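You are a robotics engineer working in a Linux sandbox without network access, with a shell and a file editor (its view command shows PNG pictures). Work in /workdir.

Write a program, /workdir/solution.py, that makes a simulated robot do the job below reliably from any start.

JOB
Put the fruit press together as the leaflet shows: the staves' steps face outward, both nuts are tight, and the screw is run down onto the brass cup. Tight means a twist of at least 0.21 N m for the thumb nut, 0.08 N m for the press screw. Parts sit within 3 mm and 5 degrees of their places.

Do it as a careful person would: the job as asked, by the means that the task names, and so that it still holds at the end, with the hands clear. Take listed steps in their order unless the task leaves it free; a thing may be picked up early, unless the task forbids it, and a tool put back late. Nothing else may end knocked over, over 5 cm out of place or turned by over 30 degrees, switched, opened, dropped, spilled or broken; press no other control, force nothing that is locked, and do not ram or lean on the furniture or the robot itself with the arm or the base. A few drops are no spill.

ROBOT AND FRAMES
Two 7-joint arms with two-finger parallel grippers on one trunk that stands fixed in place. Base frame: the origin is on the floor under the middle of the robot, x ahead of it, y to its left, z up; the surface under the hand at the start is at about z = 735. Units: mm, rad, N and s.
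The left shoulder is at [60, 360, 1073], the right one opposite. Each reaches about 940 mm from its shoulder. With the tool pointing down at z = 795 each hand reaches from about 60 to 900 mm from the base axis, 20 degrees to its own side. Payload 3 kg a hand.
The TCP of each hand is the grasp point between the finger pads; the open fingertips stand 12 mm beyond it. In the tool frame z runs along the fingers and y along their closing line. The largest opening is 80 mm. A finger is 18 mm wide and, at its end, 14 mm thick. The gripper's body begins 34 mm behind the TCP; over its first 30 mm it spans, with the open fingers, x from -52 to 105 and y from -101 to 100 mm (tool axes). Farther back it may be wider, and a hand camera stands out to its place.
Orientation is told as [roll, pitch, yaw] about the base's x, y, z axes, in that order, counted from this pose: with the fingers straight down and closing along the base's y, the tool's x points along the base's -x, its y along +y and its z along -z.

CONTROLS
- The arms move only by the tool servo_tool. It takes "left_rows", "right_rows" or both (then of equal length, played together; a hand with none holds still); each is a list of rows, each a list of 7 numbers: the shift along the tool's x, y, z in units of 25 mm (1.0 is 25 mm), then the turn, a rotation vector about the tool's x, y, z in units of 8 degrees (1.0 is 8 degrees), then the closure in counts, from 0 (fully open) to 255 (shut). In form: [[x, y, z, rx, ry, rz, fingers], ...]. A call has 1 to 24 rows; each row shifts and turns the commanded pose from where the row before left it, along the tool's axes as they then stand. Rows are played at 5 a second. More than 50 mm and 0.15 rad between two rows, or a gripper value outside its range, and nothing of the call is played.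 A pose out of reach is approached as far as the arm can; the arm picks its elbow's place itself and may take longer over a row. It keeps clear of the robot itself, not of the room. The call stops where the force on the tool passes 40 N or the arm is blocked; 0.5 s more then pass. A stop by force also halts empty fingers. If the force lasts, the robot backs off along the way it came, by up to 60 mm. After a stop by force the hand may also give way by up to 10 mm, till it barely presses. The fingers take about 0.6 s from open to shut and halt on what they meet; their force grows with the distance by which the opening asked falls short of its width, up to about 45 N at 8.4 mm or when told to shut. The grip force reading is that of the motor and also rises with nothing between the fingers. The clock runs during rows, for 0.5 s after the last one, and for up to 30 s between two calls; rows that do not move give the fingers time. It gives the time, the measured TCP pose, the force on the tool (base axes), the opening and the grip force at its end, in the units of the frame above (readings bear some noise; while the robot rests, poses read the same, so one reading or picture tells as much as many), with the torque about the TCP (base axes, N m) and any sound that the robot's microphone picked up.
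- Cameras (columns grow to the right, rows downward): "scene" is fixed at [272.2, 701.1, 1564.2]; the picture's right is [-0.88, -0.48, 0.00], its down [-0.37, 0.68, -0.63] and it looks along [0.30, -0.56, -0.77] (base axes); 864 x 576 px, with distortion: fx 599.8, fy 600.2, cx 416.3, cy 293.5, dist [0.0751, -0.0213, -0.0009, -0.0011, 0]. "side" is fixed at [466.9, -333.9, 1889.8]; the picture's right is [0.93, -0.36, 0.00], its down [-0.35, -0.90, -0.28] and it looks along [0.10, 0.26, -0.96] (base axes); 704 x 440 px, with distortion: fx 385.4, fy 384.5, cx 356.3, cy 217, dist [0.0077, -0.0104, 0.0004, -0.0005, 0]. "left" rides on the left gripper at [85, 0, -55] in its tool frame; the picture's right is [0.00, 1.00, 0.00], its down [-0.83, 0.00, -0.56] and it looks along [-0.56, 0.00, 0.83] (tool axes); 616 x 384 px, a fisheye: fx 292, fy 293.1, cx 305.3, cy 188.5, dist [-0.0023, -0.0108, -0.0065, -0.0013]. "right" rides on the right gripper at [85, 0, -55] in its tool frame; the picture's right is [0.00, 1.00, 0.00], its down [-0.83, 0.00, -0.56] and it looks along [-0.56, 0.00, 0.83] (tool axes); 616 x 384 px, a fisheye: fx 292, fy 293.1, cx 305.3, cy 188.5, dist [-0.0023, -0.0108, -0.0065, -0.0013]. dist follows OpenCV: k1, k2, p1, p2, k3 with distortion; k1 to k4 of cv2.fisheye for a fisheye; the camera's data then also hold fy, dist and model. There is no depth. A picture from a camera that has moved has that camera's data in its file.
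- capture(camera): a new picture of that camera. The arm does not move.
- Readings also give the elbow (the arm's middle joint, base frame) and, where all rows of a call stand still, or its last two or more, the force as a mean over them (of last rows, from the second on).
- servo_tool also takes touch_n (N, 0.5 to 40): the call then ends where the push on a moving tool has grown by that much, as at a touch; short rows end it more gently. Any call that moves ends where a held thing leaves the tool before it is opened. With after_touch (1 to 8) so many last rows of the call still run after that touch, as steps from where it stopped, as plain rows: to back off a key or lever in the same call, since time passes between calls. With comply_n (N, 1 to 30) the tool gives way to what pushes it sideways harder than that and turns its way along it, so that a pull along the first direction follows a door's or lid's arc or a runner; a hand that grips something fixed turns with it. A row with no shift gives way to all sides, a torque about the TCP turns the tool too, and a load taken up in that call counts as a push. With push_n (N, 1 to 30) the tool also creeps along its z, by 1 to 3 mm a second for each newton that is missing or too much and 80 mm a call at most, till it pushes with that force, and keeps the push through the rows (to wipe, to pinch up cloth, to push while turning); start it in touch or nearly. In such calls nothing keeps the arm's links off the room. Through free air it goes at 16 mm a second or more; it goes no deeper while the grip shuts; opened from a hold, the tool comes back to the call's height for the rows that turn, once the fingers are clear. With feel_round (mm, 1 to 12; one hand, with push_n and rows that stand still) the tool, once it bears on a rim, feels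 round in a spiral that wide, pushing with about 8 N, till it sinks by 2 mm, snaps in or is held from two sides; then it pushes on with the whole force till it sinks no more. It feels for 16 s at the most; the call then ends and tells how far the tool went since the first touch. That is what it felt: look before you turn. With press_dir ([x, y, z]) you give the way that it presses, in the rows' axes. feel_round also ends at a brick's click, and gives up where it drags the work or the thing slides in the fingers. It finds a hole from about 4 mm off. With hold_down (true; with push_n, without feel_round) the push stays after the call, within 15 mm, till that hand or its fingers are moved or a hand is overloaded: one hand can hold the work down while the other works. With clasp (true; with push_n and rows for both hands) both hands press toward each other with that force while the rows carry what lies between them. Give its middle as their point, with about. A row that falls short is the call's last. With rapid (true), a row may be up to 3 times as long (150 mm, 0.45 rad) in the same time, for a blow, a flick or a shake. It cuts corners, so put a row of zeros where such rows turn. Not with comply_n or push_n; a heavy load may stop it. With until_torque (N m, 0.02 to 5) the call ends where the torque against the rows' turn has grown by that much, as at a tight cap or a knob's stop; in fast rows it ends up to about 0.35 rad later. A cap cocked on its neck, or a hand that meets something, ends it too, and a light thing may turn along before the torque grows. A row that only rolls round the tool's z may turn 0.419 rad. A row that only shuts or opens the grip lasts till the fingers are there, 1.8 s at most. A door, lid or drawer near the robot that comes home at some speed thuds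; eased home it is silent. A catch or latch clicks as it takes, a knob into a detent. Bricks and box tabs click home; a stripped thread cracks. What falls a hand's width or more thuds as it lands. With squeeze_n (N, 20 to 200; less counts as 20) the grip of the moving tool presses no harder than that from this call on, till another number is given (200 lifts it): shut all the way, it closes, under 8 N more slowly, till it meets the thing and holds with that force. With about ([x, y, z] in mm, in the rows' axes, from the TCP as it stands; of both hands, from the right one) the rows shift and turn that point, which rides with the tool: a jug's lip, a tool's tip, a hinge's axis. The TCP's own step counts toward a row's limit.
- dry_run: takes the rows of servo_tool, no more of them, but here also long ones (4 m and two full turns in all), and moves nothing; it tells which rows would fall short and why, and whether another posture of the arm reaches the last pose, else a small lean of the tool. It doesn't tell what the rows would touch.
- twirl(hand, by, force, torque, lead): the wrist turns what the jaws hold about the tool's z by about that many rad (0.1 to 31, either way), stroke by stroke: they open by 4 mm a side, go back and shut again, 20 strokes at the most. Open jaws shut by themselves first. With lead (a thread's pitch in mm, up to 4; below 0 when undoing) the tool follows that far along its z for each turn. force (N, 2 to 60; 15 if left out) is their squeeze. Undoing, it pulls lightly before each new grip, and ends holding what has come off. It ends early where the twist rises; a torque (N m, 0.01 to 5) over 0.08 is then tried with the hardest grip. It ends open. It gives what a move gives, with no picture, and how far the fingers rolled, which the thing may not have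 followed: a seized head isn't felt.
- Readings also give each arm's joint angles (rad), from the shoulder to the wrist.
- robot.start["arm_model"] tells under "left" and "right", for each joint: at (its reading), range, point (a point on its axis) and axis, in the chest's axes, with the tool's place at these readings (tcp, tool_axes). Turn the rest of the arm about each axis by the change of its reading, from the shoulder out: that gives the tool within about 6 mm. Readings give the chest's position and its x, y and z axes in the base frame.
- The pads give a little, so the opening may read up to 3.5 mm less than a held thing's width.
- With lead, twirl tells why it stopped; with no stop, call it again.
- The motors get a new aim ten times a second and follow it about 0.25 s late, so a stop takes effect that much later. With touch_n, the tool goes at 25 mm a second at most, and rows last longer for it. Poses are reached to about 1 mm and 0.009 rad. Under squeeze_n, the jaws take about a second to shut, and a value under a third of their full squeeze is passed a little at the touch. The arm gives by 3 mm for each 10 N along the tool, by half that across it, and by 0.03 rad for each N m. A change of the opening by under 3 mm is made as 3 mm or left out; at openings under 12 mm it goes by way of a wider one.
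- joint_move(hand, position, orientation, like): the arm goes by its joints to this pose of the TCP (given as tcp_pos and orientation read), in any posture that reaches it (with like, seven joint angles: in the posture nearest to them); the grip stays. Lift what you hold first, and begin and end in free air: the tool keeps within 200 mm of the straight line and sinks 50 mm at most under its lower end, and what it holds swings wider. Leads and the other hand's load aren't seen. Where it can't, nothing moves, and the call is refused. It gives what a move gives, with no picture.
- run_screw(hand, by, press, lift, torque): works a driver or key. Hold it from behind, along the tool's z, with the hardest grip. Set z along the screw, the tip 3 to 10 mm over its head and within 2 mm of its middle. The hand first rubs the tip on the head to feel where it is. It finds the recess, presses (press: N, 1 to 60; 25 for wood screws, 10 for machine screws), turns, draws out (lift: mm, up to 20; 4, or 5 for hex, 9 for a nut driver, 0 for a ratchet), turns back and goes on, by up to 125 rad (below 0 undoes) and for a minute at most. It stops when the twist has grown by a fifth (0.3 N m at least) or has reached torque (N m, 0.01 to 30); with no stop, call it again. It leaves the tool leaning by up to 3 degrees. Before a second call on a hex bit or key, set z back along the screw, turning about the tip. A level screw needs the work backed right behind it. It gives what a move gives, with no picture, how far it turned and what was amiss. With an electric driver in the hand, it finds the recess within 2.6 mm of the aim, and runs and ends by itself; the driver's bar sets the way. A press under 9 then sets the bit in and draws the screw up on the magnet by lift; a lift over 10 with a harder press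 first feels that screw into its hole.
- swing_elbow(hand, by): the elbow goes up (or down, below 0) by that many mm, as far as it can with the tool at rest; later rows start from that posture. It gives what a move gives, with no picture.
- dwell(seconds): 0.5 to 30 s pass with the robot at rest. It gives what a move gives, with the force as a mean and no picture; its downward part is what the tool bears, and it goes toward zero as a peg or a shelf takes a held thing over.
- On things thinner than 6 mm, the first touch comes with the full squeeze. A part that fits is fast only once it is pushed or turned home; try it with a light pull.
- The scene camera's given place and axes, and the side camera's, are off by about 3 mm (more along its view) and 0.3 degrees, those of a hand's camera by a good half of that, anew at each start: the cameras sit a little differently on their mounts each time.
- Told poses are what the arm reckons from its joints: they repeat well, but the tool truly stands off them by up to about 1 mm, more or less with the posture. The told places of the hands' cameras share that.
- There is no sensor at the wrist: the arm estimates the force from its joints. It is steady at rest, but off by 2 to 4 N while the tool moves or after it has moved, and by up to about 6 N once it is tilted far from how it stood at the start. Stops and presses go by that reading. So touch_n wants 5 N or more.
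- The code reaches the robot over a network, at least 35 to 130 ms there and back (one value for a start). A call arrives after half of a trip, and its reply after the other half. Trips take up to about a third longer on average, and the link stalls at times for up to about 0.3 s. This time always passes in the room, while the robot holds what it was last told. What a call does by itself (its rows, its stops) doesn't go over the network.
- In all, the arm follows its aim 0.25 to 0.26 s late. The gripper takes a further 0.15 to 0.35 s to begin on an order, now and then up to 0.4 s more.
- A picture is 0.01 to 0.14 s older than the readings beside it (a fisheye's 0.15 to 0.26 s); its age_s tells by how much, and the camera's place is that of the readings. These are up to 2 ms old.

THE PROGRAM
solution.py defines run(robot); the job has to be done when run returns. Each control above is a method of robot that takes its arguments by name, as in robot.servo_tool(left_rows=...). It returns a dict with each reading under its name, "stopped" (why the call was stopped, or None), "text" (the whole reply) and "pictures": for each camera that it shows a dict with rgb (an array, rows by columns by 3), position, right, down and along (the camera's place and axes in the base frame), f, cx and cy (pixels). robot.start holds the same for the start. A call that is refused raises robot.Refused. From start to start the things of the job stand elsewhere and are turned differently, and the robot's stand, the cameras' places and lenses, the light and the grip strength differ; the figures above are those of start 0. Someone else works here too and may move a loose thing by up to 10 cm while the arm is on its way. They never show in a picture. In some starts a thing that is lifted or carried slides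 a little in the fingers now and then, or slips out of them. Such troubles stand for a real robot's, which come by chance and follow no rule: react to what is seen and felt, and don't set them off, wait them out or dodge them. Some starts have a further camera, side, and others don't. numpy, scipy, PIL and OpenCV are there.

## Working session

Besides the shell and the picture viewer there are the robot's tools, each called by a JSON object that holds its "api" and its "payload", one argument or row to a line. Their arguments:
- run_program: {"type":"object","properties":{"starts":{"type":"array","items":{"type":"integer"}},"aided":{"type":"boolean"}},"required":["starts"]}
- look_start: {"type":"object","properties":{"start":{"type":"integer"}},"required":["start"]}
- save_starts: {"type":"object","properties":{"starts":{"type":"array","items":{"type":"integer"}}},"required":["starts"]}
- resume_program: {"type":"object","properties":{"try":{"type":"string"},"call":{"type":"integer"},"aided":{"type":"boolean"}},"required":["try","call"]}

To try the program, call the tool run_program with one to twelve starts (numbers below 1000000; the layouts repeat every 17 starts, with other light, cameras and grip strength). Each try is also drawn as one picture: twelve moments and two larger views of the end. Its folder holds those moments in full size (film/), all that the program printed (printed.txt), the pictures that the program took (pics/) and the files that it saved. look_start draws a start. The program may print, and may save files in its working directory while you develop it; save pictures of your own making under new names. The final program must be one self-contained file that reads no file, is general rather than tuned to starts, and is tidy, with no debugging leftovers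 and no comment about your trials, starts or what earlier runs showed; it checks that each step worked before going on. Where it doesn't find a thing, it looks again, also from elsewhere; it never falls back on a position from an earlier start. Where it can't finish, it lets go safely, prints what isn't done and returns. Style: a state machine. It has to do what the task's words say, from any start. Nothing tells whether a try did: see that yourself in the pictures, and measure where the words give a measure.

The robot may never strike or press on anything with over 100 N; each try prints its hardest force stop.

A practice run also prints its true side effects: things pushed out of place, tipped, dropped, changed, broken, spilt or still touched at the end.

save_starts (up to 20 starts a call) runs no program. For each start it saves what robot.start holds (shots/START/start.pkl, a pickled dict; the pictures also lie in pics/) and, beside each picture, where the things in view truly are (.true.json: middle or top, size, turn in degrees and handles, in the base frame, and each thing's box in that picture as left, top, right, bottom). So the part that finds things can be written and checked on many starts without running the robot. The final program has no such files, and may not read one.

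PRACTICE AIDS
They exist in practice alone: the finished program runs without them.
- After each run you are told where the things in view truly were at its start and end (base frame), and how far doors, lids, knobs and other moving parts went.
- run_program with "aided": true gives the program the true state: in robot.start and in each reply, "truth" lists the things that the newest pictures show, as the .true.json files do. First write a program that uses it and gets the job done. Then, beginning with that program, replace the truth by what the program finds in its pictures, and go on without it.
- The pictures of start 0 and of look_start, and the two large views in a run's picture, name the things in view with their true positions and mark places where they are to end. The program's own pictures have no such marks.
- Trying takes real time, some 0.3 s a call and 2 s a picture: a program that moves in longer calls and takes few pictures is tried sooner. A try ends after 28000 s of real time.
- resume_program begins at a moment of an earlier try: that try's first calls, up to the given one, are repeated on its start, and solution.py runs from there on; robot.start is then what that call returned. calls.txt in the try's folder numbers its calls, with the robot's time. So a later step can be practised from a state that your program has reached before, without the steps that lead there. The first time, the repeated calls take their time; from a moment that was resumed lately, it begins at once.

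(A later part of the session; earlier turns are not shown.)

```bash
cd /workdir; cat src/7_machine.py
```

```text
# ---------------------------------------------------------------- the state machine

class State(Enum):
    SURVEY = auto()         # look the table over
    CALIBRATE = auto()      # fit each hand's camera on the base
    CHOOSE = auto()         # plan the next move
    REACH = auto()          # go above the part and measure it
    GRASP = auto()
    CARRY = auto()
    ALIGN = auto()          # measure the part in the fingers and the place that takes it
    DRAG = auto()           # out of a corner, a fallen part that the fingers can't get round
    OFFER = auto()          # hold out a part that had fallen over to the other hand
    TAKE_OVER = auto()
    LAY_DOWN = auto()       # in the open, a fallen part that can't be handed over as it is held
    INSERT = auto()
    TIGHTEN = auto()        # a nut
    DRIVE = auto()          # the screw
    RELEASE = auto()        # let go and check
    RECOVER = auto()        # after a step that did not work
    SEARCH = auto()         # for a thing that is not where it was
    EXAMINE = auto()        # a fallen part, from close by
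    INSPECT = auto()        # the finished press
    SET_DOWN = auto()       # what is still held when the job can't be finished
    GIVE_UP = auto()
    DONE = auto()


LAST_RESORTS = {State.INSPECT: State.DONE, State.SET_DOWN: State.GIVE_UP, State.GIVE_UP: State.DONE}
INVENTORY = {"base": 1, "leaflet": 1, "rack": 1, "screw": 1, "beam": 1, "wide hoop": 1,
             "narrow hoop": 1, "plate": 1, "cup": 1, "nut": 2}
HOLDERS = {"stave": "rack", "screw": "block"}
LOOKOUTS = [(660, 140, 1110, 10), (440, 140, 1130, 15),     # x, sideways, z and tilt
            (440, -140, 1130, 15), (660, -140, 1110, 10)]
SEEN = 0.25             # the least match that counts as seeing a thing
SURE = 0.45             # a match that needs no wider search
CLOSE = 0.35            # the least rating that bears a fallen part out from close by
STANDOFF = 160.0        # from where a hand goes straight in to take a part from the other one
NUT_PITCH = 1.25
SCREW_PITCH = 4.0
TIGHT = 0.3             # N m, aimed at for the nuts and the screw
NUT_TWIST = 0.25        # N m, the least that will do where the fingers slide on a nut's ribs


class Assembly:
    def __init__(self, robot):
        self.robot = robot
        readings = dict(robot.start)
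        self.arms = [Arm(robot, side, readings) for side in ("left", "right")]
        self.things = []        # all that stands on the table
        self.fitted = []        # the parts that are in their places
        self.started = None     # a nut or the screw that sits on its thread
        self.overview = []
        self.table = None       # its bounds
        self.plan = None
        self.onward = None      # the other hand's plan, while the two hands meet
        self.lost = None
        self.scans = 0
        self.searches = 0       # for the thing that is lost
        self.setbacks = 0       # since the last part was fitted
        self.failures = Counter()

    def run(self, state=State.SURVEY):
        while state is not State.DONE:
            try:
                state = getattr(self, state.name.lower())()
            except (Setback, self.robot.Refused) as trouble:
                print(f"{state.name}: {trouble}")
                self.setbacks += 1
                retry = State.RECOVER if self.plan else State.SURVEY
                state = LAST_RESORTS.get(state, retry if self.setbacks < 12 else State.SET_DOWN)

    # What is known

    def named(self, name):
        return [thing for thing in self.things if thing.name == name]

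    def room(self):
        return Room(self.things)

    def around(self, thing, reach):
        """The bounds of the table within that reach of the thing."""
        middle = thing.middle[:2, 3, None].clip(*self.table.T[..., None])
        return (middle + (-reach, reach)).clip(*self.table.T[..., None])

    def open_steps(self):
        """The leaflet's steps that are still to do, each with its free seats."""
        steps = []
        for step in STEPS:
            taken = [part.pose for part in self.fitted if part.name == step.name]
            seats = [seat for seat in step.seats if not any(
                apart(self.named(step.host)[0].pose @ seat, pose) < 15 for pose in taken)]
            if seats:
                steps.append(replace(step, seats=seats))
        return steps

    def penalty(self, arm, grip):
        busy = self.plan.arm if self.plan else self.arms[0]
        return 3 * self.failures[arm, grip.kind or grip] + 1.5 * (arm is not busy)

    def blame(self, plan):
        self.failures[plan.arm, plan.grip.kind or plan.grip] += 1

    def locate(self, thing, views, spread, sigma=None, guesses=None):
        """Measure a thing from each guess at its pose, and keep the best if it is seen there.

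        Returns the match.
        """
        before = thing.pose
        others = [other for other in self.things if other is not thing]
        rated = []
        for thing.pose in guesses or [before]:
            rated.append((measure(thing, views, spread, others, sigma), thing.pose))
        match, pose = max(rated, key=first)
        thing.pose = pose if match >= SEEN else before
        for part in self.fitted if thing.name == "base" else []:
            part.pose = thing.pose @ inv(before) @ part.pose
        return match

    def locate_standing(self, thing, views, reach):
        """Measure a thing that stands within that reach of where it is thought to be."""
        if thing.strayed:
            return self.locate(thing, views, (3, 3, 3, 3, 3, 3), (1.5, 1.5, 1.5, 1, 1, 1))
        turns = {"stave": (0, 180), "nut": (0, 10, -10)}.get(thing.name, [0])
        reach = min(reach, 3) if thing.name == "stave" else reach
        return self.locate(thing, views, (reach, reach, 0, 0, 0, 6 if thing.shape.period else 0),
                           guesses=[thing.pose @ frame(yaw=turn) for turn in turns])

    def find(self, chart, name, count):
        shape = FULL_RACK if name == "rack" else SHAPES[name]
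        turns = np.arange(-60, 61, 2) if name == "leaflet" else None
        for thing in chart.find(name, self.things, count, shape, turns):
            thing.shape = SHAPES[name]
            self.things.append(thing)
            if name == "rack":
                self.things += [Thing("stave", SHAPES["stave"], thing.pose @ slot) for slot in SLOTS]
            if name == "screw":
                self.things.append(Thing("block", SHAPES["block"], thing.pose))

    def make_way(self, arm=None):
        for other in self.arms:
            if other is not arm:
                other.park(self.room())

    def lose(self, thing):
        self.lost, self.searches = thing, 0
        return Setback(f"the {thing.name} is not where it was")

    # Getting ready

    def scan(self):
        """Views of the whole table; each further round is taken from other places."""
        stage = self.scans % 3
        self.scans += 1
        back, aside = 35 * stage, 15 * stage * (-1) ** stage
        views = []
        for x, y, z, tilt in LOOKOUTS:
            move_together(self.arms, [hand_frame(x - back, y + 290 * arm.sign, z, aside, tilt)
                                      for arm in self.arms])
            views += [arm.look() for arm in self.arms]
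        return views

    def survey(self):
        self.overview += self.scan()
        for arm in self.arms:
            calibrate(arm.mount, [view for view in self.overview if view.mount is arm.mount])
        chart = Chart(self.overview)
        self.table = chart.table()
        for arm, edge in zip(self.arms, self.table[1, ::-1]):
            arm.rest[1, 3] = arm.sign * np.clip(arm.sign * edge, 440, 560)
        for name, count in INVENTORY.items():
            if len(self.named(name)) < count:
                self.find(chart, name, count - len(self.named(name)))
        missing = [name for name, count in INVENTORY.items() if len(self.named(name)) < count]
        if not missing:
            return State.CALIBRATE
        print("Not seen:", ", ".join(missing))
        return State.SURVEY if self.scans < 3 else State.GIVE_UP

    def calibrate(self):
        base, = self.named("base")
        for arm in reversed(self.arms):
            self.make_way(arm)
            views = [view for view in self.overview if view.mount is arm.mount]
            toward = frame(*base.pose[:2, 3], TABLE, arm.easy_yaw(base.pose) + 45 * arm.sign)
            for turn, opening in ((-75 * arm.sign, 50), (75 * arm.sign, 28)):
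                arm.opening = opening
                lookout = toward @ frame(-90, yaw=turn) @ hand_frame(-60, 0, 253)
                arm.travel(arm.above(lookout, self.room()), self.room())
                views.append(arm.look())
            calibrate(arm.mount, views, base)
        for thing in self.things[1:]:
            self.locate_standing(thing, self.overview, 8 if thing.name == "block" else 3)
        return State.CHOOSE

    # Fitting a part

    def choose(self):
        steps = self.open_steps()
        if not steps:
            return State.INSPECT
        step = steps[0]
        host, = self.named(step.host)
        parts = [part for part in self.named(step.name) if part not in self.fitted]
        if self.started:
            parts = [self.started]
            seat = min(step.seats, key=lambda seat: apart(host.pose @ seat, self.started.pose))
            step = replace(step, seats=[seat], grips=[grip for grip in step.grips if grip.upright])
        fallen = [part for part in parts if lean(part.pose) > 25]
        standing = [part for part in parts if part not in fallen]
        in_the_way = any(apart(part.middle, host.pose) < 115 for part in fallen)
        plan = None
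        if standing:
            plan = (self.plan_rescue(fallen, HARD if in_the_way else EASY)
                    or make_plan(step, standing, host, self.things, self.arms, self.penalty))
        if not plan and not self.started:
            plan = self.plan_rescue(parts, HARD)
        if not plan:
            print(f"No hand can bring the {step.name} to its place")
            return State.GIVE_UP
        self.plan = plan
        return State.REACH

    def reach(self):
        plan, arm, part = self.plan, self.plan.arm, self.plan.part
        self.make_way(arm)
        arm.opening = plan.step.opening
        pick = part.pose @ plan.grip.approach
        arm.travel(arm.above(shifted(pick, 45 * UP), self.room()), self.room())
        if self.locate_standing(part, [arm.look()], 6) < SEEN:
            raise self.lose(part)
        if differ(pick, part.pose @ plan.grip.approach, 5, 20):
            raise Setback(f"the {part.name} stands otherwise than planned")
        if self.setbacks < 4 and not arm.can_carry(pick, plan.target @ plan.grip.approach):
            arm.park(self.room())
            raise Setback(f"the {arm.side} arm would fall short with the {part.name}")
        return State.DRAG if plan.dragging else State.GRASP

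    def grasp(self):
        plan, arm, part = self.plan, self.plan.arm, self.plan.part
        pick = part.pose @ plan.grip.approach
        left = arm.lower(pick, touch=8)
        if self.locate_standing(part, [arm.look()], 3) < SEEN:
            raise self.lose(part)
        if left > 4 or differ(pick, part.pose @ plan.grip.approach, 4, 20):
            raise Setback(f"the fingers did not get round the {part.name}")
        arm.grip(0)
        if abs(arm.opening - plan.step.width) > 4:
            raise Setback(f"the fingers did not close on the {part.name}")
        self.things.remove(part)
        plan.take_up()
        if plan.passing:
            self.draw_out()
            plan.seat = part.pose = self.held_pose()
            part.strayed = True
        return self.screwing() if part is self.started else State.CARRY

    def turn_back(self):
        self.plan = self.plan.reversed(self.room(), self.table)

    def seated_pose(self):
        """The tool's pose once the part that it holds is in its seat."""
        return self.plan.target @ self.plan.grip.pose @ inv(self.plan.arm.load.pose)

    def held_pose(self):
        return self.plan.arm.pose @ self.plan.arm.load.pose @ inv(self.plan.grip.pose)

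    def carry(self):
        arm = self.plan.arm
        arm.move(shifted(arm.pose, 24 * UP), step=8)
        arm.check_load()
        over = shifted(self.seated_pose(), (self.plan.step.depth + 8) * UP)
        arm.travel(arm.above(over, self.room()), self.room())
        if self.plan.host is TABLETOP and self.plan.part.strayed:
            return State.OFFER if self.plan.passing else State.LAY_DOWN
        return State.ALIGN

    def align(self):
        """Two views, so that the part in the fingers is seen against two backgrounds."""
        plan, arm, load = self.plan, self.plan.arm, self.plan.arm.load
        views, before = [arm.look()], load.pose
        arm.move(arm.pose @ frame(8, 8))
        arm.check_load()
        views.append(arm.look())
        spread, sigma = (3, 0.5, 3, 1, 3, 1), (1.5, 0.3, 1, 0.6, 1.5, 0.6)
        match = self.locate(load, views, spread, sigma)
        if match < SURE:
            near = load.pose
            slides = itertools.product((0, -6, 6), (0, -6, 6), (0, -6, 6, -12, 12))
            slid = self.locate(load, views, spread, sigma,
                               [before @ frame(x, 0, z, pitch=turn) for x, z, turn in slides])
            match, load.pose = (slid, load.pose) if slid > match + 0.1 else (match, near)
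        if plan.putting_back:
            return State.INSERT
        if match < SEEN:
            raise Setback(f"the {load.name} is not seen in the fingers")
        if self.locate(plan.host, views, (2, 2, 1, 0, 0, 1), (0.8, 0.8, 0.5, 0, 0, 0.5)) < SEEN:
            raise self.lose(plan.host)
        if norm(untwist(inv(before) @ load.pose)) > 5:
            fingers = finger_points(plan.step.width + 4)
            if arm.cost(self.seated_pose(), fingers, self.room()) == math.inf:
                self.turn_back()
            raise Setback(f"the {load.name} has slid in the fingers")
        return State.INSERT

    def insert(self):
        plan, arm, step = self.plan, self.plan.arm, self.plan.step
        goal, depth = shifted(self.seated_pose(), step.thread * UP), step.depth - step.thread
        if arm.lower(shifted(goal, (depth + 4) * UP), touch=10) < 3:
            if 2 < arm.lower(goal, touch=6, beyond=4) < depth + 4:
                arm.press([arm.pose] * 2, 8, feel_round=3)
                arm.check_load()
        if arm.pose[2, 3] - goal[2, 3] > 2 and (plan.host is not TABLETOP or plan.tries < 2):
            raise Setback(f"the {step.name} did not go in")
        if step.thread:
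            self.started = plan.part
        return self.screwing() if step.thread and plan.grip.upright else State.RELEASE

    def let_go(self):
        plan, arm = self.plan, self.plan.arm
        if arm.load:
            plan.part.pose, arm.load = self.held_pose(), None
            self.things.append(plan.part)
< truncated lines 323-357 >
...m)
        step = self.open_steps()[0]
        part = replace(plan.part, pose=frame(*taker.rest[:3, 3], taker.easy_yaw(taker.rest)))
        hand = Thing("hand", hand_shape(plan.step.width), part.pose @ plan.grip.pose)
        things = [thing for thing in self.things if thing is not plan.part] + [hand]
        onward = make_plan(step, [part], *self.named(step.host), things, [taker], self.penalty)
        part.pose = inv(hand.pose) @ part.pose
        return onward

    def plan_rescue(self, parts, limit):
        """The easiest way, under that cost, to pick up one of the parts for the other hand.

        Failing that, one that at least brings it to a better place.
        """
        best = None
        for part, arm in itertools.product((p for p in parts if p.name in HOLDS), self.arms):
            room = Room([thing for thing in self.things if thing is not part])
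            rescue = Rescue(part, arm, room, self.table)
            for cost, plan in itertools.chain(rescue.pickups(), rescue.drags() if limit > EASY else []):
                if cost < limit:
                    cost += self.penalty(arm, plan.grip)
                    cost += 25 if plan.passing and not self.plan_onward(plan) else 0
                if cost < limit:
                    limit, best = cost, plan
        return best

    def drag(self):
        plan, arm, part = self.plan, self.plan.arm, self.plan.part
        if abs(arm.lower(part.pose @ plan.grip.pose, touch=6, beyond=6)) > 5:
            raise Setback(f"the fingertips did not come down on the {part.name}")
        start = shifted(arm.pose, -2.5 * UP)
        end = shifted(start, (plan.seat - part.pose)[:3, 3] * (1, 1, 0))
        arm.play([start] * 2 + straight(start, end, 6) + [end], touch_n=20)
        part.pose, part.strayed = shifted(part.pose, (arm.pose - start)[:3, 3] * (1, 1, 0)), True
        raise Setback(f"the {part.name} had to be dragged out of a corner")

    def draw_out(self):
        """Pull the part out from under the base's tray, if it lies partly there."""
        arm, (base,) = self.plan.arm, self.named("base")
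        points = apply(inv(base.pose) @ arm.pose, surface(arm.load.solids(), 8))
        under = 122 - norm(points[points[:, 2] < 30, :2], axis=1).min(initial=122)
        if under > 0:
            outward = (arm.pose - base.pose)[:3, 3] * (1, 1, 0)
            arm.move(shifted(arm.pose, 2 * UP + 1.2 * under * outward / norm(outward)), 5, touch_n=8)

    def offer(self):
        giver, onward = self.plan.arm, self.plan_onward(self.plan)
        if not onward:
            self.turn_back()
            raise Setback(f"the other hand can't take the {giver.load.name}")
        self.make_way()
        self.onward, taker, part = onward, onward.arm, onward.part
        in_hand = giver.load.pose @ part.pose
        giver.swing(meeting(giver, in_hand @ onward.grip.pose))
        part.pose = giver.pose @ in_hand
        taker.grip(onward.step.opening)
        taker.swing(part.pose @ onward.grip.pose @ frame(z=-STANDOFF))
        return State.TAKE_OVER

    def take_over(self):
        plan, onward = self.plan, self.onward
        giver, taker, part = plan.arm, onward.arm, onward.part
        expected, views = part.pose, []
        for short in (frame(-10, 12, -75), frame(z=-45)):
            if taker.move(expected @ onward.grip.pose @ short, 20):
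                raise Setback(f"the {taker.side} arm was stopped on its way")
            views.append(taker.look())
        giver.check_load()
        fingers = [Thing("fingers", finger_shape(giver.opening), giver.pose)]
        identify(part, lookalikes(part), views, fingers, (7, 7, 7, 7, 7, 7))
        if identify(part, lookalikes(part), views, fingers, (4, 4, 4, 3, 3, 3)) < SEEN:
            raise Setback(f"the {part.name} is not seen in the other hand")
        if differ(expected @ onward.grip.pose, part.pose @ onward.grip.pose, 10, 20):
            pick = plan.seat @ plan.grip.pose
            plan.grip = replace(plan.grip, pose=inv(part.pose) @ giver.pose)
            plan.seat = plan.part.pose = pick @ inv(plan.grip.pose)
            plan.take_up()
            raise Setback(f"the {part.name} is held otherwise than thought")
        if taker.move(part.pose @ onward.grip.pose, 5, touch_n=8):
            raise Setback(f"the fingers did not get round the {part.name}")
        taker.grip(0)
        if abs(taker.opening - onward.step.width) > 4:
            taker.grip(onward.step.opening)
            raise Setback(f"the fingers did not close on the {part.name}")
        self.plan, giver.load = onward, None
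        onward.take_up()
        part.pose = frame(*plan.part.pose[:2, 3], TABLE, heading(onward.target))
        giver.grip(plan.step.opening)
        self.withdraw()
        return State.CARRY

    def withdraw(self):
        """End a meeting of the hands; the empty one leaves first."""
        for arm in sorted(self.arms, key=lambda arm: bool(arm.load)) if self.onward else []:
            if not arm.load:
                arm.move(arm.pose @ frame(z=-STANDOFF), 16)
            arm.swing(arm.rest)
        self.onward = None

    def lay_down(self):
        self.plan.arm.lower(self.seated_pose(), touch=6, beyond=25)
        self.let_go()
        return self.look_again()

    # Threads

    def screwing(self):
        return State.TIGHTEN if self.plan.part.name == "nut" else State.DRIVE

    def wring(self, free, enough):
        """Turn on in small steps till the twist, less that of the free wrist, is enough.

        Returns the twist that two readings bear out, or a single one that is twice as much.
        """
        twists = [0.0, 0.0]
        while len(twists) < 26 and self.plan.arm.wound > -150 and twists[-2] < enough:
            twist_now = self.plan.arm.feel_twist(1.6) - free
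            twists = sorted(twists + [twist_now] * (2 if twist_now > 0.6 else 1))
        return twists[-2]

    def tight(self, twist_reached):
        print(f"The {self.plan.part.name} is tight: {twist_reached:.2f} N m")
        self.started = None
        return State.RELEASE

    def tighten(self):
        arm = self.plan.arm
        for _ in range(6):
            if not arm.call("twirl", hand=arm.side, by=31, lead=NUT_PITCH, torque=TIGHT):
                continue
            arm.opening = self.plan.step.opening
            if arm.wound < -90:
                arm.play(arm.rolls(-90, 20))
            free = np.mean([arm.feel_twist(1.6) for _ in range(5)][1:])
            arm.grip(0)
            reached = self.wring(free, 1.5 * TIGHT)
            if reached > NUT_TWIST:
                return self.tight(reached)
        raise Setback("the nut does not come tight")

    def drive(self):
        """Half a turn at a time; the fingers go back over the top of the bar."""
        plan, arm = self.plan, self.plan.arm
        hold = hand_frame(*arm.pose[:3, 3], heading(arm.pose @ FINGERS_DOWN))
        bottom = self.seated_pose()[2, 3]
        free = [arm.feel_twist(5)]
        for _ in range(18):
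            while arm.wound > -80:
                near = hold[2, 3] - bottom < 4.5
                stopped = arm.press(arm.rolls(min(arm.wound + 90, 96 if near else 200),
                                              4 if near else 15), 4, until_torque=0.25)
                reached = self.wring(np.median(free), TIGHT) if stopped else 0
                if reached >= TIGHT:
                    return self.tight(reached)
            free.append(arm.reading("ft_torque")[2])
            turned = (heading(hold @ inv(arm.pose)) + 20) % 360 - 20
            hold = shifted(hold @ frame(yaw=turned - 180), -SCREW_PITCH * turned / 360 * UP)
            arm.grip(plan.step.width + 10)
            arm.play([shifted(arm.pose, 24 * UP)] * 2)
            arm.play(arm.rolls(-180, 20))
            arm.lower(hold, touch=8)
            arm.grip(0)
            if abs(arm.opening - plan.step.width) > 4:
                break
        raise Setback("the screw does not come down onto the cup")

    # When something has gone wrong

    def recover(self):
        plan, arm = self.plan, self.plan.arm
        plan.tries += 1
        if arm.load and arm.opening < 3 and not self.started:
            plan.part.pose, arm.load = self.held_pose(), None
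            self.lose(plan.part)
        if self.onward:
            self.blame(self.onward)
            self.withdraw()
        if arm.load and not self.started:
            if self.lost:
                return State.SEARCH
            if plan.tries > (1 if plan.passing else 3) and not plan.putting_back:
                self.blame(plan)
                self.turn_back()
            return State.CARRY
        self.blame(plan)
        self.let_go()
        if self.lost:
            return State.SEARCH
        return self.look_again() if plan.part.strayed and not self.started else State.CHOOSE

    def look_again(self):
        self.lost, self.searches = self.plan.part, 0
        return State.EXAMINE

    def look_round(self, arm, centre):
        """A view from where the hand is, and three of the table about that pose."""
        views = [arm.look()]
        self.make_way(arm)
        if not arm.load:
            arm.opening = 80
        if arm.splayed:
            arm.park(self.room())
        toward = frame(*centre[:2, 3], TABLE, arm.easy_yaw(centre) + 45 * arm.sign)
        for turn in (0, 60, -60):
            lookout = toward @ frame(-60, yaw=turn) @ hand_frame(-40, 0, 280, 0, 10)
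            arm.travel(arm.above(lookout, self.room()), self.room())
            views.append(arm.look())
        return views

    def homes(self, name):
        """The free places that would hold a thing of that name upright."""
        poses = [host.pose @ seat for step in self.open_steps()[:1] if step.name == name
                 for host in self.named(step.host) for seat in step.seats]
        if name == "stave":
            poses += [self.named("rack")[0].pose @ slot for slot in SLOTS]
            poses += [pose @ frame(yaw=180) for pose in poses]
        if name == "screw":
            poses += [self.named("block")[0].pose @ frame(yaw=yaw) for yaw in range(0, 180, 12)]
        return [pose for pose in poses if all(apart(pose, t.pose) > 9 for t in self.named(name))]

    def spot(self, thing, views, region):
        """Find the thing in one of its homes or in the region; returns whether it was found."""
        before = thing.pose
        guesses = [] if thing.strayed else [before]
        guesses += [pose for pose in self.homes(thing.name) if apart(pose, before) < 120]
        spread = (3, 3, 0, 0, 0, 6 if thing.shape.period else 0)
        if guesses and self.locate(thing, views, spread, guesses=guesses) > 0.35:
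            thing.strayed = False
            return True
        riders = self.fitted if thing.name == "base" else [
            t for t in self.things if HOLDERS.get(t.name) == thing.name
            and t not in self.fitted and apart(t.pose, before) < 100]
        others = [t for t in self.things if t is not thing and t not in riders]
        upright = [found.pose for found in Chart(views, region).find(thing.name, others)]
        if any(step.name == thing.name for step in STEPS) and thing not in self.fitted:
            thing.strayed = True
            if Hunt(thing, views, region, others).run(upright) > SEEN:
                return True
        elif upright:
            turn = wrap(heading(upright[0]) - heading(before), thing.shape.period or 360)
            thing.pose = frame(*upright[0][:3, 3], heading(before) + turn)
            for rider in riders:
                rider.pose = thing.pose @ inv(before) @ rider.pose
            return True
        thing.pose = before
        return False

    def search(self):
        """Round the place where the thing was, and then over the whole table."""
        thing = self.lost
        if thing in self.things:
            self.things.remove(thing)
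        self.searches += 1
        if self.searches > 3:
            print(f"The {thing.name} is not seen")
            return State.SET_DOWN
        if self.searches == 1:
            views, region = self.look_round(self.plan.arm, thing.pose), self.around(thing, 220)
        else:
            self.make_way()
            views, region = self.scan(), self.table
        for holder in self.named(HOLDERS.get(thing.name)):
            if apart(holder.pose, thing.pose) < 120 and self.locate_standing(holder, views, 3) < SURE:
                self.spot(holder, views, region)
        if not self.spot(thing, views, region):
            return State.SEARCH
        self.things.append(thing)
        return State.EXAMINE if thing.strayed else self.found()

    def examine(self):
        """Close views from three sides bear the find out and tell which way up it lies."""
        part, room = self.lost, self.room()
        middle = shifted(part.middle, 60 * UP)
        rounds = {arm: [arm.above(middle @ hand_frame(yaw=arm.easy_yaw(middle) + turn), room)
                        for turn in (-105, 0, 105)] for arm in self.arms}
        arm = min(self.arms, key=lambda arm: max(map(arm.strain, rounds[arm])))
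        self.make_way(arm)
        arm.opening, views = 80, []
        for lookout in rounds[arm]:
            arm.travel(lookout, room)
            views.append(arm.look())
        others = [thing for thing in self.things if thing is not part]
        if Hunt(part, views, self.around(part, 90), others).run([part.pose]) < CLOSE:
            return State.SEARCH
        part.level_off()
        return self.found()

    def found(self):
        print(f"Found the {self.lost.name} again")
        self.lost = None
        return State.CARRY if self.plan.arm.load else State.CHOOSE

    # The end

    def inspect(self):
        """Look the parts over once more, but for the staves, which the hoops now hold and hide."""
        base, = self.named("base")
        arm = self.plan.arm
        views = self.look_round(arm, base.pose)
        self.make_way()
        self.locate_standing(base, views, 3)
        amiss = []
        for part in self.fitted[len(POCKETS):]:
            before = part.pose
            match = self.locate(part, views, (3, 3, 3, 0, 0, 0))
            if match >= SEEN and norm((part.pose - before)[:3, 3]) > 3:
                amiss.append(part.name)
        print("Out of place: " + ", ".join(amiss) if amiss else "The press is put together")
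        return State.DONE

    def set_down(self):
        self.withdraw()
        if self.plan and self.plan.arm.load and not self.started:
            self.turn_back()
            self.carry()
            self.plan.arm.lower(self.seated_pose(), touch=6, beyond=25)
        return State.GIVE_UP

    def give_up(self):
        fitted = Counter(part.name for part in self.fitted)
        print("Not done:", ", ".join(step.name for step in STEPS if fitted[step.name] < len(step.seats)))
        if self.plan:
            self.let_go()
        self.make_way()
        return State.DONE


def run(robot):
    Assembly(robot).run()
```

```bash
cd /workdir; sed -n 320,360p src/7_machine.py; echo ------; cat src/4_survey.py
```

```text
        if arm.load:
            plan.part.pose, arm.load = self.held_pose(), None
            self.things.append(plan.part)
        arm.grip(plan.step.opening)
        top = arm.above(shifted(arm.pose, 45 * UP), self.room())
        start = shifted(arm.pose, 16 * UP)
        arm.play(straight(arm.pose, start, 8) + straight(start, top) + [top] * 2)

    def release(self):
        plan, part = self.plan, self.plan.part
        self.let_go()
        if plan.host is TABLETOP:
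            part.pose = plan.seat
            return State.CHOOSE
        target = shifted(plan.target, plan.step.thread * UP if self.started else 0)
        pose = frame(*part.pose[:2, 3], target[2, 3], heading(part.pose))
        turns = {"nut": (0, 10, -10), "screw": range(-40, 41, 8)}.get(part.name, [0])
        if self.locate(part, [plan.arm.look()], (3, 3, 3, 2, 2, 5), (1, 1, 1, 1, 1, 2),
                       [pose @ frame(yaw=turn) for turn in turns]) < SEEN:
            raise self.lose(part)
        off = untwist(inv(target) @ part.pose)
        keyed = part.shape.period and not plan.step.thread
        if apart(target, part.pose) > 3 or abs(off[2]) > 3 or keyed and abs(off[5]) > 4:
            self.started = part if plan.step.thread else None
            raise Setback(f"the {part.name} does not sit in its place")
        if not self.started:
            self.fitted.append(part)
            self.setbacks = 0
        return State.CHOOSE

    # A part that has fallen over

    def plan_onward(self, plan):
        """How the other hand would take the plan's part and fit it, or None.

        The pose of that plan's part is told in the tool frame of the hand that gives it.
        """
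        taker, = (arm for arm in self.arms if arm is not plan.arm)
        step = self.open_steps()[0]
        part = replace(plan.part, pose=frame(*taker.rest[:3, 3], taker.easy_yaw(taker.rest)))
        hand = Thing("hand", hand_shape(plan.step.width), part.pose @ plan.grip.pose)
------
# ---------------------------------------------------------------- finding things

# Mean and spread of log(red / green), log(green / blue) and log(green), less the table's.
COLOURS = {
    "table": ((0.0, 0.0, -0.03), (0.035, 0.06, 0.25)),
    "red": ((0.53, -0.05, -0.75), (0.2, 0.1, 0.5)),
    "print": ((0.6, 0.0, -1.4), (0.35, 0.3, 0.55)),
    "brass": ((0.08, 0.52, 0.03), (0.09, 0.28, 0.3)),
    "wood": ((0.14, 0.19, -0.22), (0.07, 0.09, 0.25)),
    "brown": ((0.19, 0.19, -0.8), (0.08, 0.16, 0.33)),
    "dark": ((0.0, 0.0, -1.15), (0.09, 0.18, 0.6)),
    "steel": ((-0.02, -0.12, -0.15), (0.045, 0.07, 0.5)),
}


def likeness(tones, colour, shade=0.0):
    """In the shade, allowed for up to so deep, a material looks darker and richer."""
    mean, spread = np.array(COLOURS[colour], np.float32)
    if shade:
        mean = mean + np.clip((mean[2] - tones[..., 2:]) / 0.8, 0, shade) * (*mean[:2], -0.8)
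    return np.exp(-(((tones - mean) / spread) ** 2).sum(axis=-1) / 2)


def stand_out(image, blur):
    return image - cv2.GaussianBlur(image, (0, 0), blur)


class Chart:
    """Maps of the materials at given heights above the table, fused from several views."""
    CELL = 2.5

    def __init__(self, views, region=((270, 1080), (-680, 680))):
        axes = [np.arange(low - 40, high + 40, self.CELL) for low, high in region]
        grid = np.meshgrid(*axes, indexing="ij")
        self.ground = np.stack([*grid, np.full_like(grid[0], TABLE)], axis=-1)
        self.views = views
        self.tones = [self.tones_of(view) for view in views]
        self.levels = {}

    @staticmethod
    def tones_of(view):
        """The picture's tones less the table's, and where the hand is not in the way."""
        red, green, blue = np.moveaxis(np.log(view.image + 4), -1, 0)
        tones = np.dstack([red - green, green - blue, green])
        hand = [solid.moved(view.pose) for thing in view.carried for solid in thing.solids()]
        free = view.shows(np.moveaxis(np.indices(green.shape)[::-1], 0, -1))
        free = (free & ~view.silhouette(hand, 5)).astype(np.float32)
        x, y = np.mgrid[330:1000:8, -620:620:8]
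        pixels = view.project(apply(view.to_camera(), np.dstack([x, y, 0 * x + TABLE])))
        seen = view.sample(pixels, tones)[view.sample(pixels, free) > 0.9]
        seen = seen[seen[:, 2] >= np.percentile(seen[:, 2], 40)] if len(seen) else np.zeros((1, 3))
        table = np.median(seen, axis=0)
        for _ in range(8):
            weight = np.exp(-(((seen - table) / (0.03, 0.04, 0.15)) ** 2).sum(axis=1)) + 1e-9
            table = weight @ seen / weight.sum()
        return np.dstack([tones - table, free]).astype(np.float32)

    def layer(self, colour, height):
        """How much each cell at that height looks like the material."""
        if height not in self.levels:
            level = []
            for view, tones in zip(self.views, self.tones):
                points = apply(view.to_camera(), self.ground + height * UP).astype(np.float32)
                drop = (view.pose @ view.mount.pose)[2, 3] - TABLE - height
                seen = view.sample(view.project(points), tones)
                steep = max(drop, 0) / norm(points, axis=-1)
                level.append((seen[..., :3].astype(np.float16),
                              (seen[..., 3] * steep ** 8).astype(np.float32)))
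            self.levels = {height: level}
        alike = sum(weight * likeness(seen, colour) for seen, weight in self.levels[height])
        return alike / (sum(weight for _, weight in self.levels[height]) + 1e-3)

    def table(self):
        """The bounds of the table top, in x and in y."""
        bare = self.layer("table", 0) > 0.4
        xs = self.ground[bare.mean(axis=1) > 0.3, 0, 0]
        ys = self.ground[0, bare.mean(axis=0) > 0.3, 1]
        return np.array([(xs[0], xs[-1]), (ys[0], ys[-1])])

    def templates(self, shape):
        """For each material and height, the shape's top faces against their surroundings."""
        reach = max(norm(s.pose[:2, 3]) + norm(s.half) for s in shape.solids if s.colour) + 14
        axis = np.arange(-int(reach / self.CELL), int(reach / self.CELL) + 1) * self.CELL
        x, y = np.meshgrid(axis, axis, indexing="ij")
        faces = []
        for solid in shape.solids:
            if solid.colour:
                top = solid.pose[2, 3] + (solid.half[2] if solid.pose[2, 2] > 0.99 else 0)
                gap = solid.distance(np.dstack([x, y, 0 * x + top - 0.01]))
                if solid.colour == "print":
                    gap = np.hypot((x - solid.pose[0, 3]) * 2, y - solid.pose[1, 3]) - solid.half[0]
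                faces.append((solid.colour, round(top), gap))
        templates = {}
        for colour, top in sorted({face[:2] for face in faces}, key=lambda face: face[::-1]):
            own = np.min([g for c, t, g in faces if (c, t) == (colour, top)], axis=0)
            alike = np.min([g for c, t, g in faces if c == colour], axis=0)
            higher = np.min([g for c, t, g in faces if t > top] + [0 * x + 9], axis=0)
            inside = np.clip(1 - own / 1.2, 0, 1) * (higher > 0.5)
            around = (own < 12) & (alike > 4)
            if inside.any():
                templates[colour, top] = inside / inside.sum() - around / max(around.sum(), 1)
        if shape.alone:
            gap = np.min([g for _, _, g in faces], axis=0)
            around = (gap > 6) & (gap < 14)
            templates["table", 0] = 0.5 * around / around.sum()
        return templates

    def peaks(self, shape, taken=(), count=1, turns=None):
        """The best (score, pose) pairs for the shape standing on the table, clear of the taken."""
        templates = self.templates(shape)
        layers = [self.layer(*key) for key in templates]
        size = len(next(iter(templates.values())))
        if turns is None:
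            turns = np.arange(0, shape.period, 330 / size) if shape.period > 30 else [0]
        best = np.full(self.ground.shape[:2], -1.0, np.float32)
        best_turn = np.zeros_like(best)
        for turn in turns:
            spin = cv2.getRotationMatrix2D(((size - 1) / 2,) * 2, turn, 1)
            score = sum(cv2.filter2D(layer, -1, cv2.warpAffine(template, spin, (size, size)),
                                     borderType=cv2.BORDER_CONSTANT)
                        for layer, template in zip(layers, templates.values())) / len(layers)
            best_turn[score > best] = turn
            best = np.maximum(best, score)
        for thing in taken:
            for solid in thing.solids():
                level = self.ground + (solid.pose[2, 3] - TABLE) * UP
                best[solid.distance(level) < 10] = -1
        found = []
        for _ in range(count):
            cell = np.unravel_index(np.argmax(best), best.shape)
            found.append((float(best[cell]), frame(*self.ground[cell], best_turn[cell])))
            best[norm(self.ground - self.ground[cell], axis=-1) < 26] = -1
        return found

    def find(self, name, taken, count=1, shape=None, turns=None):
        """Up to so many things of that name whose colours and edges the views bear out."""
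        shape = shape or SHAPES[name]
        rated = []
        for score, pose in self.peaks(shape, taken, count + 2, turns):
            if score > 0.15 and (len(rated) < count or score > 0.7 * rated[count - 1][1]):
                thing = Thing(name, shape, pose)
                match = measure(thing, self.views, (6, 6, 0, 0, 0, min(shape.period, 6)), taken)
                rated.append((score * match, score, thing))
        rated.sort(key=first, reverse=True)
        return [thing for rating, _, thing in rated[:count] if rating > 0.08]


def lookalikes(thing):
    """Its pose, and the poses that fill nearly the same space."""
    middle = frame(*thing.shape.middle)
    quarters = range(0, 360, 90)
    turns = {"stave": [frame(yaw=a, roll=b) for a in quarters for b in (0, 180)],
             "beam": [frame(roll=a) for a in quarters],
             "cup": [np.eye(4), frame(roll=180)],
             "nut": [frame(yaw=a, roll=b) for a in (0, 15) for b in (0, 180)]}
    return [thing.pose @ middle @ turn @ inv(middle) for turn in turns.get(thing.name, [np.eye(4)])]


def identify(thing, guesses, views, others, spread, odds=lambda poses: [1]):
    """Give the thing the pose, measured from each guess, that most edges bear out.

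    Returns its rating, which is much like a match.
    """
    rated = []
    for thing.pose in list(guesses):
        match = measure(thing, views, spread, others)
        shown = sum(len(s.points) for s in sight([(view, thing) for view in views], others, 1))
        rated.append((match * (shown / 400) ** 0.3 * odds(thing.pose[None])[0] ** 0.5, thing.pose))
    rating, thing.pose = max(rated, key=first)
    return rating


class Hunt:
    """The search for a fallen thing, which may stand, lie or lean at any height.

    A state is the place of its middle, its heading, its lean and its turn about its own axis.
    """
    LEANS = {0: 2, 50: 1, 70: 1, 90: 4, 110: 1, 130: 1, 180: 1}     # with the effort spent on each

    def __init__(self, thing, views, region, others):
        self.thing, self.views, self.region, self.others = thing, views, region, others
        self.room = Room(others)
        self.solids = [solid for solid in thing.shape.solids if solid.colour]
        self.chart = Chart(views, region)
        self.gains = [self.gains_of(view, tones) for view, tones in zip(views, self.chart.tones)]
        self.cores = [surface([replace(solid, half=np.maximum(solid.half - 2.5, 0.1))], 14)
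                      for solid in self.solids]
        self.middle = thing.shape.middle
        self.random = np.random.default_rng(0)

    def gains_of(self, view, tones):
        """For each of the thing's solids, how much each pixel speaks for it."""
        tones, free = tones[..., :3], tones[..., 3]
        own = {solid.colour: likeness(tones, solid.colour, 1.3) for solid in self.solids}
        known, explained = False, 0
        for colour in ("", *COLOURS):
            solids = [s for s in self.room.solids if s.colour == colour and s.bore < 20]
            cover = view.silhouette(solids, 1)
            share = 1 if colour in ("", *own) else likeness(tones, colour)
            known, explained = known | cover, np.maximum(explained, cover * share)
        gains = {colour: np.where(known, np.maximum(seen - explained, 0),
                                  stand_out(seen ** 0.7 * ~known, 25) - 0.2)
                 for colour, seen in own.items()}
        return [(gains[solid.colour] * free).astype(np.float32) for solid in self.solids]

    def poses(self, states):
        poses = np.tile(np.eye(4), (len(states), 1, 1))
        poses[:, :3, :3] = Rotation.from_euler("ZYZ", states[:, 3:], degrees=True).as_matrix()
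        poses[:, :3, 3] = states[:, :3] - poses[:, :3, :3] @ self.middle
        return poses

    def seeds(self):
        """For each lean, states that put one of the thing's solids on a patch of its colour."""
        heights = np.arange(8, 100, 15)
        odds = 0
        for view, gains in zip(self.views, self.gains):
            levels = [view.project(apply(view.to_camera(), self.chart.ground + height * UP))
                      for height in heights]
            odds += np.array([[view.sample(pixels, gain) for gain in gains] for pixels in levels])
        odds = odds.astype(float).clip(1e-3) ** 2
        for angle, effort in self.LEANS.items():
            count = 2500 * effort
            cells = self.random.choice(odds.size, count, p=odds.ravel() / odds.sum())
            level, which, i, j = np.unravel_index(cells, odds.shape)
            turns = np.c_[self.random.uniform(0, 360, count), np.full(count, angle),
                          90 * self.random.integers(4, size=count)]
            offsets = np.array([solid.pose[:3, 3] - self.middle for solid in self.solids])[which]
            offsets = Rotation.from_euler("ZYZ", turns, degrees=True).apply(offsets)
            patches = self.chart.ground[i, j] + heights[level, None] * UP
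            yield effort, np.c_[patches - offsets, turns]

    def plausible(self, poses):
        """How likely each pose is for lying low, in the region and not within other things."""
        points = apply_all(poses, np.vstack(self.cores)[::2])
        sunk = np.clip(self.room.depths(points) / 3, 0, 1).mean(axis=1)
        lowest = points[..., 2].min(axis=1) - TABLE
        low = np.interp(lowest, (-10, -3, 5, 30, 70, 140), (0, 1, 1, 0.8, 0.6, 0))
        middles = points[..., :2].mean(axis=1)
        inside = (middles == middles.clip(*self.region.T)).all(axis=1)
        return (1 - sunk) ** 4 * low * inside

    def cover(self, states):
        """How much of the thing's colours each state would cover in the views."""
        poses, total = self.poses(states), 0
        for view, gains in zip(self.views, self.gains):
            seen = view.to_camera() @ poses
            for solid, core, gain in zip(self.solids, self.cores, gains):
                points = apply_all(seen, core)
                ray = points.mean(axis=1, keepdims=True)
                ray = (ray @ seen[:, :3, :3])[:, 0] @ solid.pose[:3, :3] / norm(ray, axis=2)
                area = np.abs(ray) @ (solid.half.prod() / solid.half)
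                total += area * view.sample(view.project(points), gain).mean(axis=1)
        return total * self.plausible(poses)

    def guesses(self):
        """The best few poses of each lean, by their colours and well apart."""
        for effort, states in self.seeds():
            rating = self.cover(states)
            for size in np.geomspace(1, 0.15, 30):
                order = np.argsort(-rating)
                _, firsts = np.unique(states[order, :4] // 15, axis=0, return_index=True)
                best = order[np.sort(firsts)[:int(300 * effort * size)]]
                states, rating = states[best], rating[best]
                tries = states + size * self.random.normal(0, (6, 6, 6, 12, 0, 0), states.shape)
                rated = self.cover(tries)
                states[rated > rating], rating = tries[rated > rating], np.maximum(rated, rating)
            for k in range(effort + 2):
                best = states[[np.argmax(rating)]]
                gaps = norm((states - best)[:, :3], axis=1)
                turns = np.abs(wrap((states - best)[:, 3]))
                rating[gaps + turns < 20 if k < effort else gaps < 60] = -np.inf
                yield self.poses(best)[0]

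    def settle(self, guesses, spread):
        return identify(self.thing, guesses, self.views, self.others, spread, self.plausible)

    def run(self, hints):
        """Returns how well the views show the thing at the pose that it is given."""
        self.settle([*hints, *self.guesses()], (7, 7, 6, 6, 6, 8))
        self.settle([self.thing.pose, self.thing.rested()], (7, 7, 3, 2, 2, 8))
        if self.thing.shape.period > 30:
            self.settle([pose @ frame(yaw=yaw) for pose in lookalikes(self.thing)
                         for yaw in (0, -15, 15, -30, 30)], (7, 7, 6, 3, 3, 8))
        return self.settle(lookalikes(self.thing), (5, 5, 4, 3, 3, 5))
```

```bash
cd /workdir; cat dev/dbg.py; cat dev/ev.py; cat dev/lg.sh; ls runs | tail -12; ls runs/029_start9* | head -30
```

```text
# ---- debug tail
import pickle, io, time as _time, traceback, base64, zlib
np.set_printoptions(precision=2, suppress=True, linewidth=250)
_log = open('log.txt', 'w', buffering=1); _looks = []; _events = []; _checks = []
def L(*a): print(*a, file=_log)
_n = [0]; _RESUME = None
def _f(v, d=1): return '[' + ' '.join('%.*f' % (d, x) for x in v) + ']'
_call = Arm.call
def call(self, control, **a):
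    r = _call(self, control, **a); rd = self.readings; _n[0] += 1
    rows = a.get(self.side + '_rows'); o = ' '.join('%s=%s' % (k, v) for k, v in a.items() if not k.endswith('_rows') and k not in ('hand', 'press_dir'))
    extra = [l.replace('the force on the tool changed by as much as was asked', 'TOUCH').split('; the commanded')[0][:200] for l in rd['text'].split('\n') if not l.startswith(('left_', 'right_', 'time', 'chest', 'stops so', 'left joints allow', 'right joints allow'))]
    s = stance(self.pose, self.easy_yaw(self.pose) + self.wound)
    L('  #%d t%.0f %s %s %s' % (_n[0], rd['time'], self.side[0], len(rows) if rows else control, o), _f(s), 'F' + _f(self.reading('wrist_force')), 'Tz', self.reading('ft_torque')[2], 'w', self.opening, 'q3 %.0f' % math.degrees(self.reading('joint angles')[2]) if abs(self.reading('joint angles')[2]) > .7 else '', '|'.join(extra))
    return r
Arm.call = call
_cc = Arm.can_carry
def can_carry(self, a, b):
    real = self.robot
    class R:
        def dry_run(_, **k):
            r = real.dry_run(**k); _n[0] += 1
            if _n[0] < 30 or any('short' in x for x in r): L('  #%d dry' % _n[0], len(list(k.values())[0]), [x[:300] for x in r['text'].split('\n') if not x.startswith(('left_', 'right_', 'time', 'chest'))])
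            return r
    self.robot = R()
    try: return _cc(self, a, b)
    finally: self.robot = real
Arm.can_carry = can_carry
_look = Arm.look
def look(self):
    real = self.robot; got = {}
    class R:
        def capture(_, **k): got.update(real.capture(**k)); return got
    self.robot = R()
    try: v = _look(self)
    finally: self.robot = real
    _n[0] += 1; v.n = _n[0]; v.side = self.side; v.w = self.opening
    T = got.get('truth') or []; v.truth = T['things'] if isinstance(T, dict) else T
    _looks.append(dict(n=v.n, side=v.side, w=v.w, pose=v.pose, truth=v.truth)); return v
Arm.look = look
_locate = Assembly.locate
def locate(self, thing, views, spread, *a, **k):
    b = thing.pose; m = _locate(self, thing, views, spread, *a, **k)
    if len(views) < 5:
        L('    @%d %s%s m%.2f' % (views[-1].n, thing.name, '(held)' * thing.held, m), _f(untwist(inv(b) @ thing.pose)), '->', _f(untwist(thing.pose)) if thing.held else _f(np.r_[thing.pose[:3, 3], heading(thing.pose)]))
        ld = [a.load for a in self.arms if a.load]
        _events.append(dict(n=[v.n for v in views], side=views[0].side, w=views[0].w, pose=views[0].pose, mount=views[0].mount.pose, name=thing.name, held=thing.held, before=b, after=thing.pose, m=m,
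            grip=self.plan.grip.pose if self.plan else None, load=(ld[0].name, ld[0].pose) if ld else None, things=[(t.name, t.pose) for t in self.things if t is not thing]))
    return m
Assembly.locate = locate
def _true(t, views):
    m = apply(t.pose, t.shape.middle); c = [np.array(x['centre']) - m for v in views for x in v.truth if t.name.split()[-1] in x['name'] and 'rack' not in x['name']]
    return 'true' + _f(min(c, key=norm), 0) if c else ''
_identify = identify; _inhunt = [0]; _rated = []
def identify(thing, guesses, views, others, *a):
    b = thing.pose; guesses = list(guesses); R = [(_identify(thing, [g], views, others, *a), thing.pose) for g in guesses]
    m, thing.pose = max(R, key=lambda r: r[0]); _rated[:] = [round(r[0], 2) for r in R]
    if not _inhunt[0]:
        L('    @%d identify %s m%.2f' % (views[-1].n, thing.name, m), _f(untwist(inv(b) @ thing.pose)), _true(thing, views), _f(_rated, 2))
        _events.append(dict(n=[v.n for v in views], side=views[0].side, w=views[0].w, pose=views[0].pose, mount=views[0].mount.pose, name=thing.name, held=False, before=b, after=thing.pose, m=m, grip=None, load=None, things=[]))
    return m
_hunt = Hunt.run
def hunt(self, hints):
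    _inhunt[0] = 1; r = _hunt(self, hints); _inhunt[0] = 0; t = self.thing; views = self.views
    L('    @%d HUNT%d %s r%.2f' % (views[0].n, len(views), t.name, r), _f(apply(t.pose, t.shape.middle), 0), _true(t, views), 'lean %.0f' % lean(t.pose), _f(t.pose[2, :3], 1), _f(_rated, 2))
    _events.append(dict(n=[v.n for v in views], side=views[0].side, w=views[0].w, pose=views[0].pose, mount=views[0].mount.pose, name=t.name, held=False, before=t.pose, after=t.pose, m=r, grip=None, load=None, things=[(o.name, o.pose) for o in self.others], hunt=True, region=self.region))
    return r
Hunt.run = hunt
def _shared(robot):
    d = {'robot': robot, **{'shape' + k: v for k, v in SHAPES.items()}, **{k: v for k, v in globals().items() if isinstance(v, type) and v.__module__ == Arm.__module__}}
    for s in STEPS:
        d['step' + s.name] = s
        d.update({'grip%s%d' % (s.name, i): g for i, g in enumerate(s.grips)})
    return d
def _dump(A):
    ids = {id(v): k for k, v in _shared(A.robot).items()}
    class P(pickle.Pickler):
        def persistent_id(self, o):
            if isinstance(o, View): return 'view'
            return ids.get(id(o))
    rd = A.arms[0].readings; keep = {k: rd.pop(k) for k in ('pictures', 'truth') if k in rd}
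    f = io.BytesIO(); P(f).dump(A.__dict__); rd.update(keep); return zlib.compress(f.getvalue())
def _wrap(name):
    f = getattr(Assembly, name)
    def g(self):
        L(name.upper(), 'after #%d cpu %.0f' % (_n[0], _time.process_time()))
        _checks.append((_n[0], name.upper(), _dump(self)))
        try: r = f(self)
        except Setback as e: L('  !!!', e); raise
        if name == 'choose' and r is State.REACH:
            p = self.plan; L('=====', p.part.name, p.arm.side, 'grip', _f(stance(p.grip.pose, 0)), p.grip.kind, 'seat', _f(untwist(p.seat), 0))
        if name == 'calibrate':
            for a in self.arms: L('  mount', _f(untwist(inv(CAMERA) @ a.mount.pose), 2))
            for t in self.things: L('  ', t.name, _f(np.r_[t.pose[:3, 3], heading(t.pose)]))
        return r
    setattr(Assembly, name, g)
for _s in State:
    if _s is not State.DONE: _wrap(_s.name.lower())
def run(robot):
    state = State.SURVEY
    if _RESUME:
        _n[0], name, blob = _RESUME; state = State[name]; sh = _shared(robot)
        class U(pickle.Unpickler):
            def persistent_load(self, k): return sh.get(k)
        robot.start.setdefault('arm_model', {s: dict(point=[[0, 0, 0]]) for s in ('left', 'right')})
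        A = Assembly(robot); A.__dict__.update(U(io.BytesIO(zlib.decompress(base64.b64decode(blob)))).load())
        A.overview = []
        for a in A.arms: a.__dict__.update({k: v for k, v in Arm(robot, a.side, {}).__dict__.items() if k not in a.__dict__})
    else: A = Assembly(robot)
    try: A.run(state)
    except Exception: traceback.print_exc(); L(traceback.format_exc())
    pickle.dump(dict(events=_events, looks=_looks, checks=_checks, things=[(t.name, t.pose) for t in A.things], mounts={a.side: a.mount.pose for a in A.arms}), open('events.pkl', 'wb'))
    print('time', A.arms[0].readings['time'], 'cpu', round(_time.process_time()))
from dv import *
import sys, os
class Run:
    def __init__(s,name):
        s.dir=glob.glob(f'/workdir/runs/{name}*')[0] if '_' in name else None
        if os.path.isdir(f'/workdir/runs/{name}'): s.dir=f'/workdir/runs/{name}'
        s.D=pickle.load(open(s.dir+'/events.pkl','rb')); s.events=s.D['events']
        pics=[f for f in sorted(glob.glob(s.dir+'/pics/*.png'),key=lambda f:int(f.split('/')[-1].split('_')[0])) if '/000_' not in f]
        looks=s.D.get('looks')
        if looks is None:
            caps=[int(l.split()[0]) for l in open(s.dir+'/calls.txt') if 'capture' in l]; s.pic=dict(zip(caps,pics)); s.looks={}
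        else:
            s.looks={l['n']:l for l in looks}; s.pic=dict(zip([l['n'] for l in looks],pics[-len(looks):]))
    def view(s,n,e=None):
        e=s.looks.get(n) or e; f=s.pic[n]
        d=json.load(open(f.replace('.png','.json'))); d['rgb']=cv2.imread(f)[:,:,::-1].copy()
        return View(d,e['pose'],Mount(s.D['mounts'][e['side']].copy()),e['w'])
    def case(s,e,which='after'):
        v=s.view(e['n'][0],e)
        mk=lambda name,pose,held:Thing(name,SHAPES[name].moved(inv(e['grip'])) if held else SHAPES[name],pose,held)
        t=mk(e['name'],e[which],e['held']); others=[mk(n,p,False) for n,p in e['things']]
        if e['load'] and not e['held']: others.append(mk(*e['load'],True))
        return v,t,others
    def at(s,n,name=None): return [e for e in s.events if e['n'][0]==n and name in(None,e['name'])]
if __name__=='__main__':
    R=Run(sys.argv[1]); ims=[]
    for a in sys.argv[2:]:
        n,*o=a.split(':'); o=o+['']*3
        if o[0]=='raw':
            im=cv2.imread(R.pic[int(n)]); ims.append(cv2.resize(im[:,116:500],(500,500))); continue
        e=R.at(int(n))[int(o[0] or 0)]; v,t,others=R.case(e,'before' if o[1]=='b' else 'after')
        ims.append(show(v,[t],others,size=500,gain=1.6)); cv2.putText(ims[-1],f"{n} {t.name} {e['m']:.2f}",(5,18),0,.6,(255,255,255),2)
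    c=min(3,len(ims)); ims+=[ims[0]*0]*(-len(ims)%c)
    cv2.imwrite('/workdir/out/a.png',np.vstack([np.hstack(ims[i:i+c]) for i in range(0,len(ims),c)]))
def checkpoint(blob):
    import io,zlib
    d={'shape'+k:v for k,v in SHAPES.items()}; d.update({k:v for k,v in vars(sol).items() if isinstance(v,type)})
    for s in STEPS:
        d['step'+s.name]=s; d.update({'grip%s%d'%(s.name,i):g for i,g in enumerate(s.grips)})
    class U(pickle.Unpickler):
        def persistent_load(self,k): return d.get(k)
    A=Assembly.__new__(Assembly); A.__dict__.update(U(io.BytesIO(zlib.decompress(blob))).load()); return A
#!/bin/bash
# lg.sh RUN FROM TO : condensed log
awk -v a=$2 -v b=$3 '{ if (match($0,/#[0-9]+/)) n=substr($0,RSTART+1,RLENGTH-1)+0; if (n>=a && n<=b) print }' /workdir/runs/$1/log.txt | grep -E "${4:-@|!!!|=====|FORCED}" | sed -E 's/\(([0-9.]+), ([0-9]+)\)/\1:\2/g; s/0\.([0-9]+:)/.\1/g' | cut -c1-${5:-190}
027_start5
027_start6
027_start7
028_start0
029_start1
029_start10
029_start12
029_start13
029_start2
029_start5
029_start8
029_start9
calls.txt
events.pkl
film
film.png
log.txt
pics
printed.txt
solution.py
```

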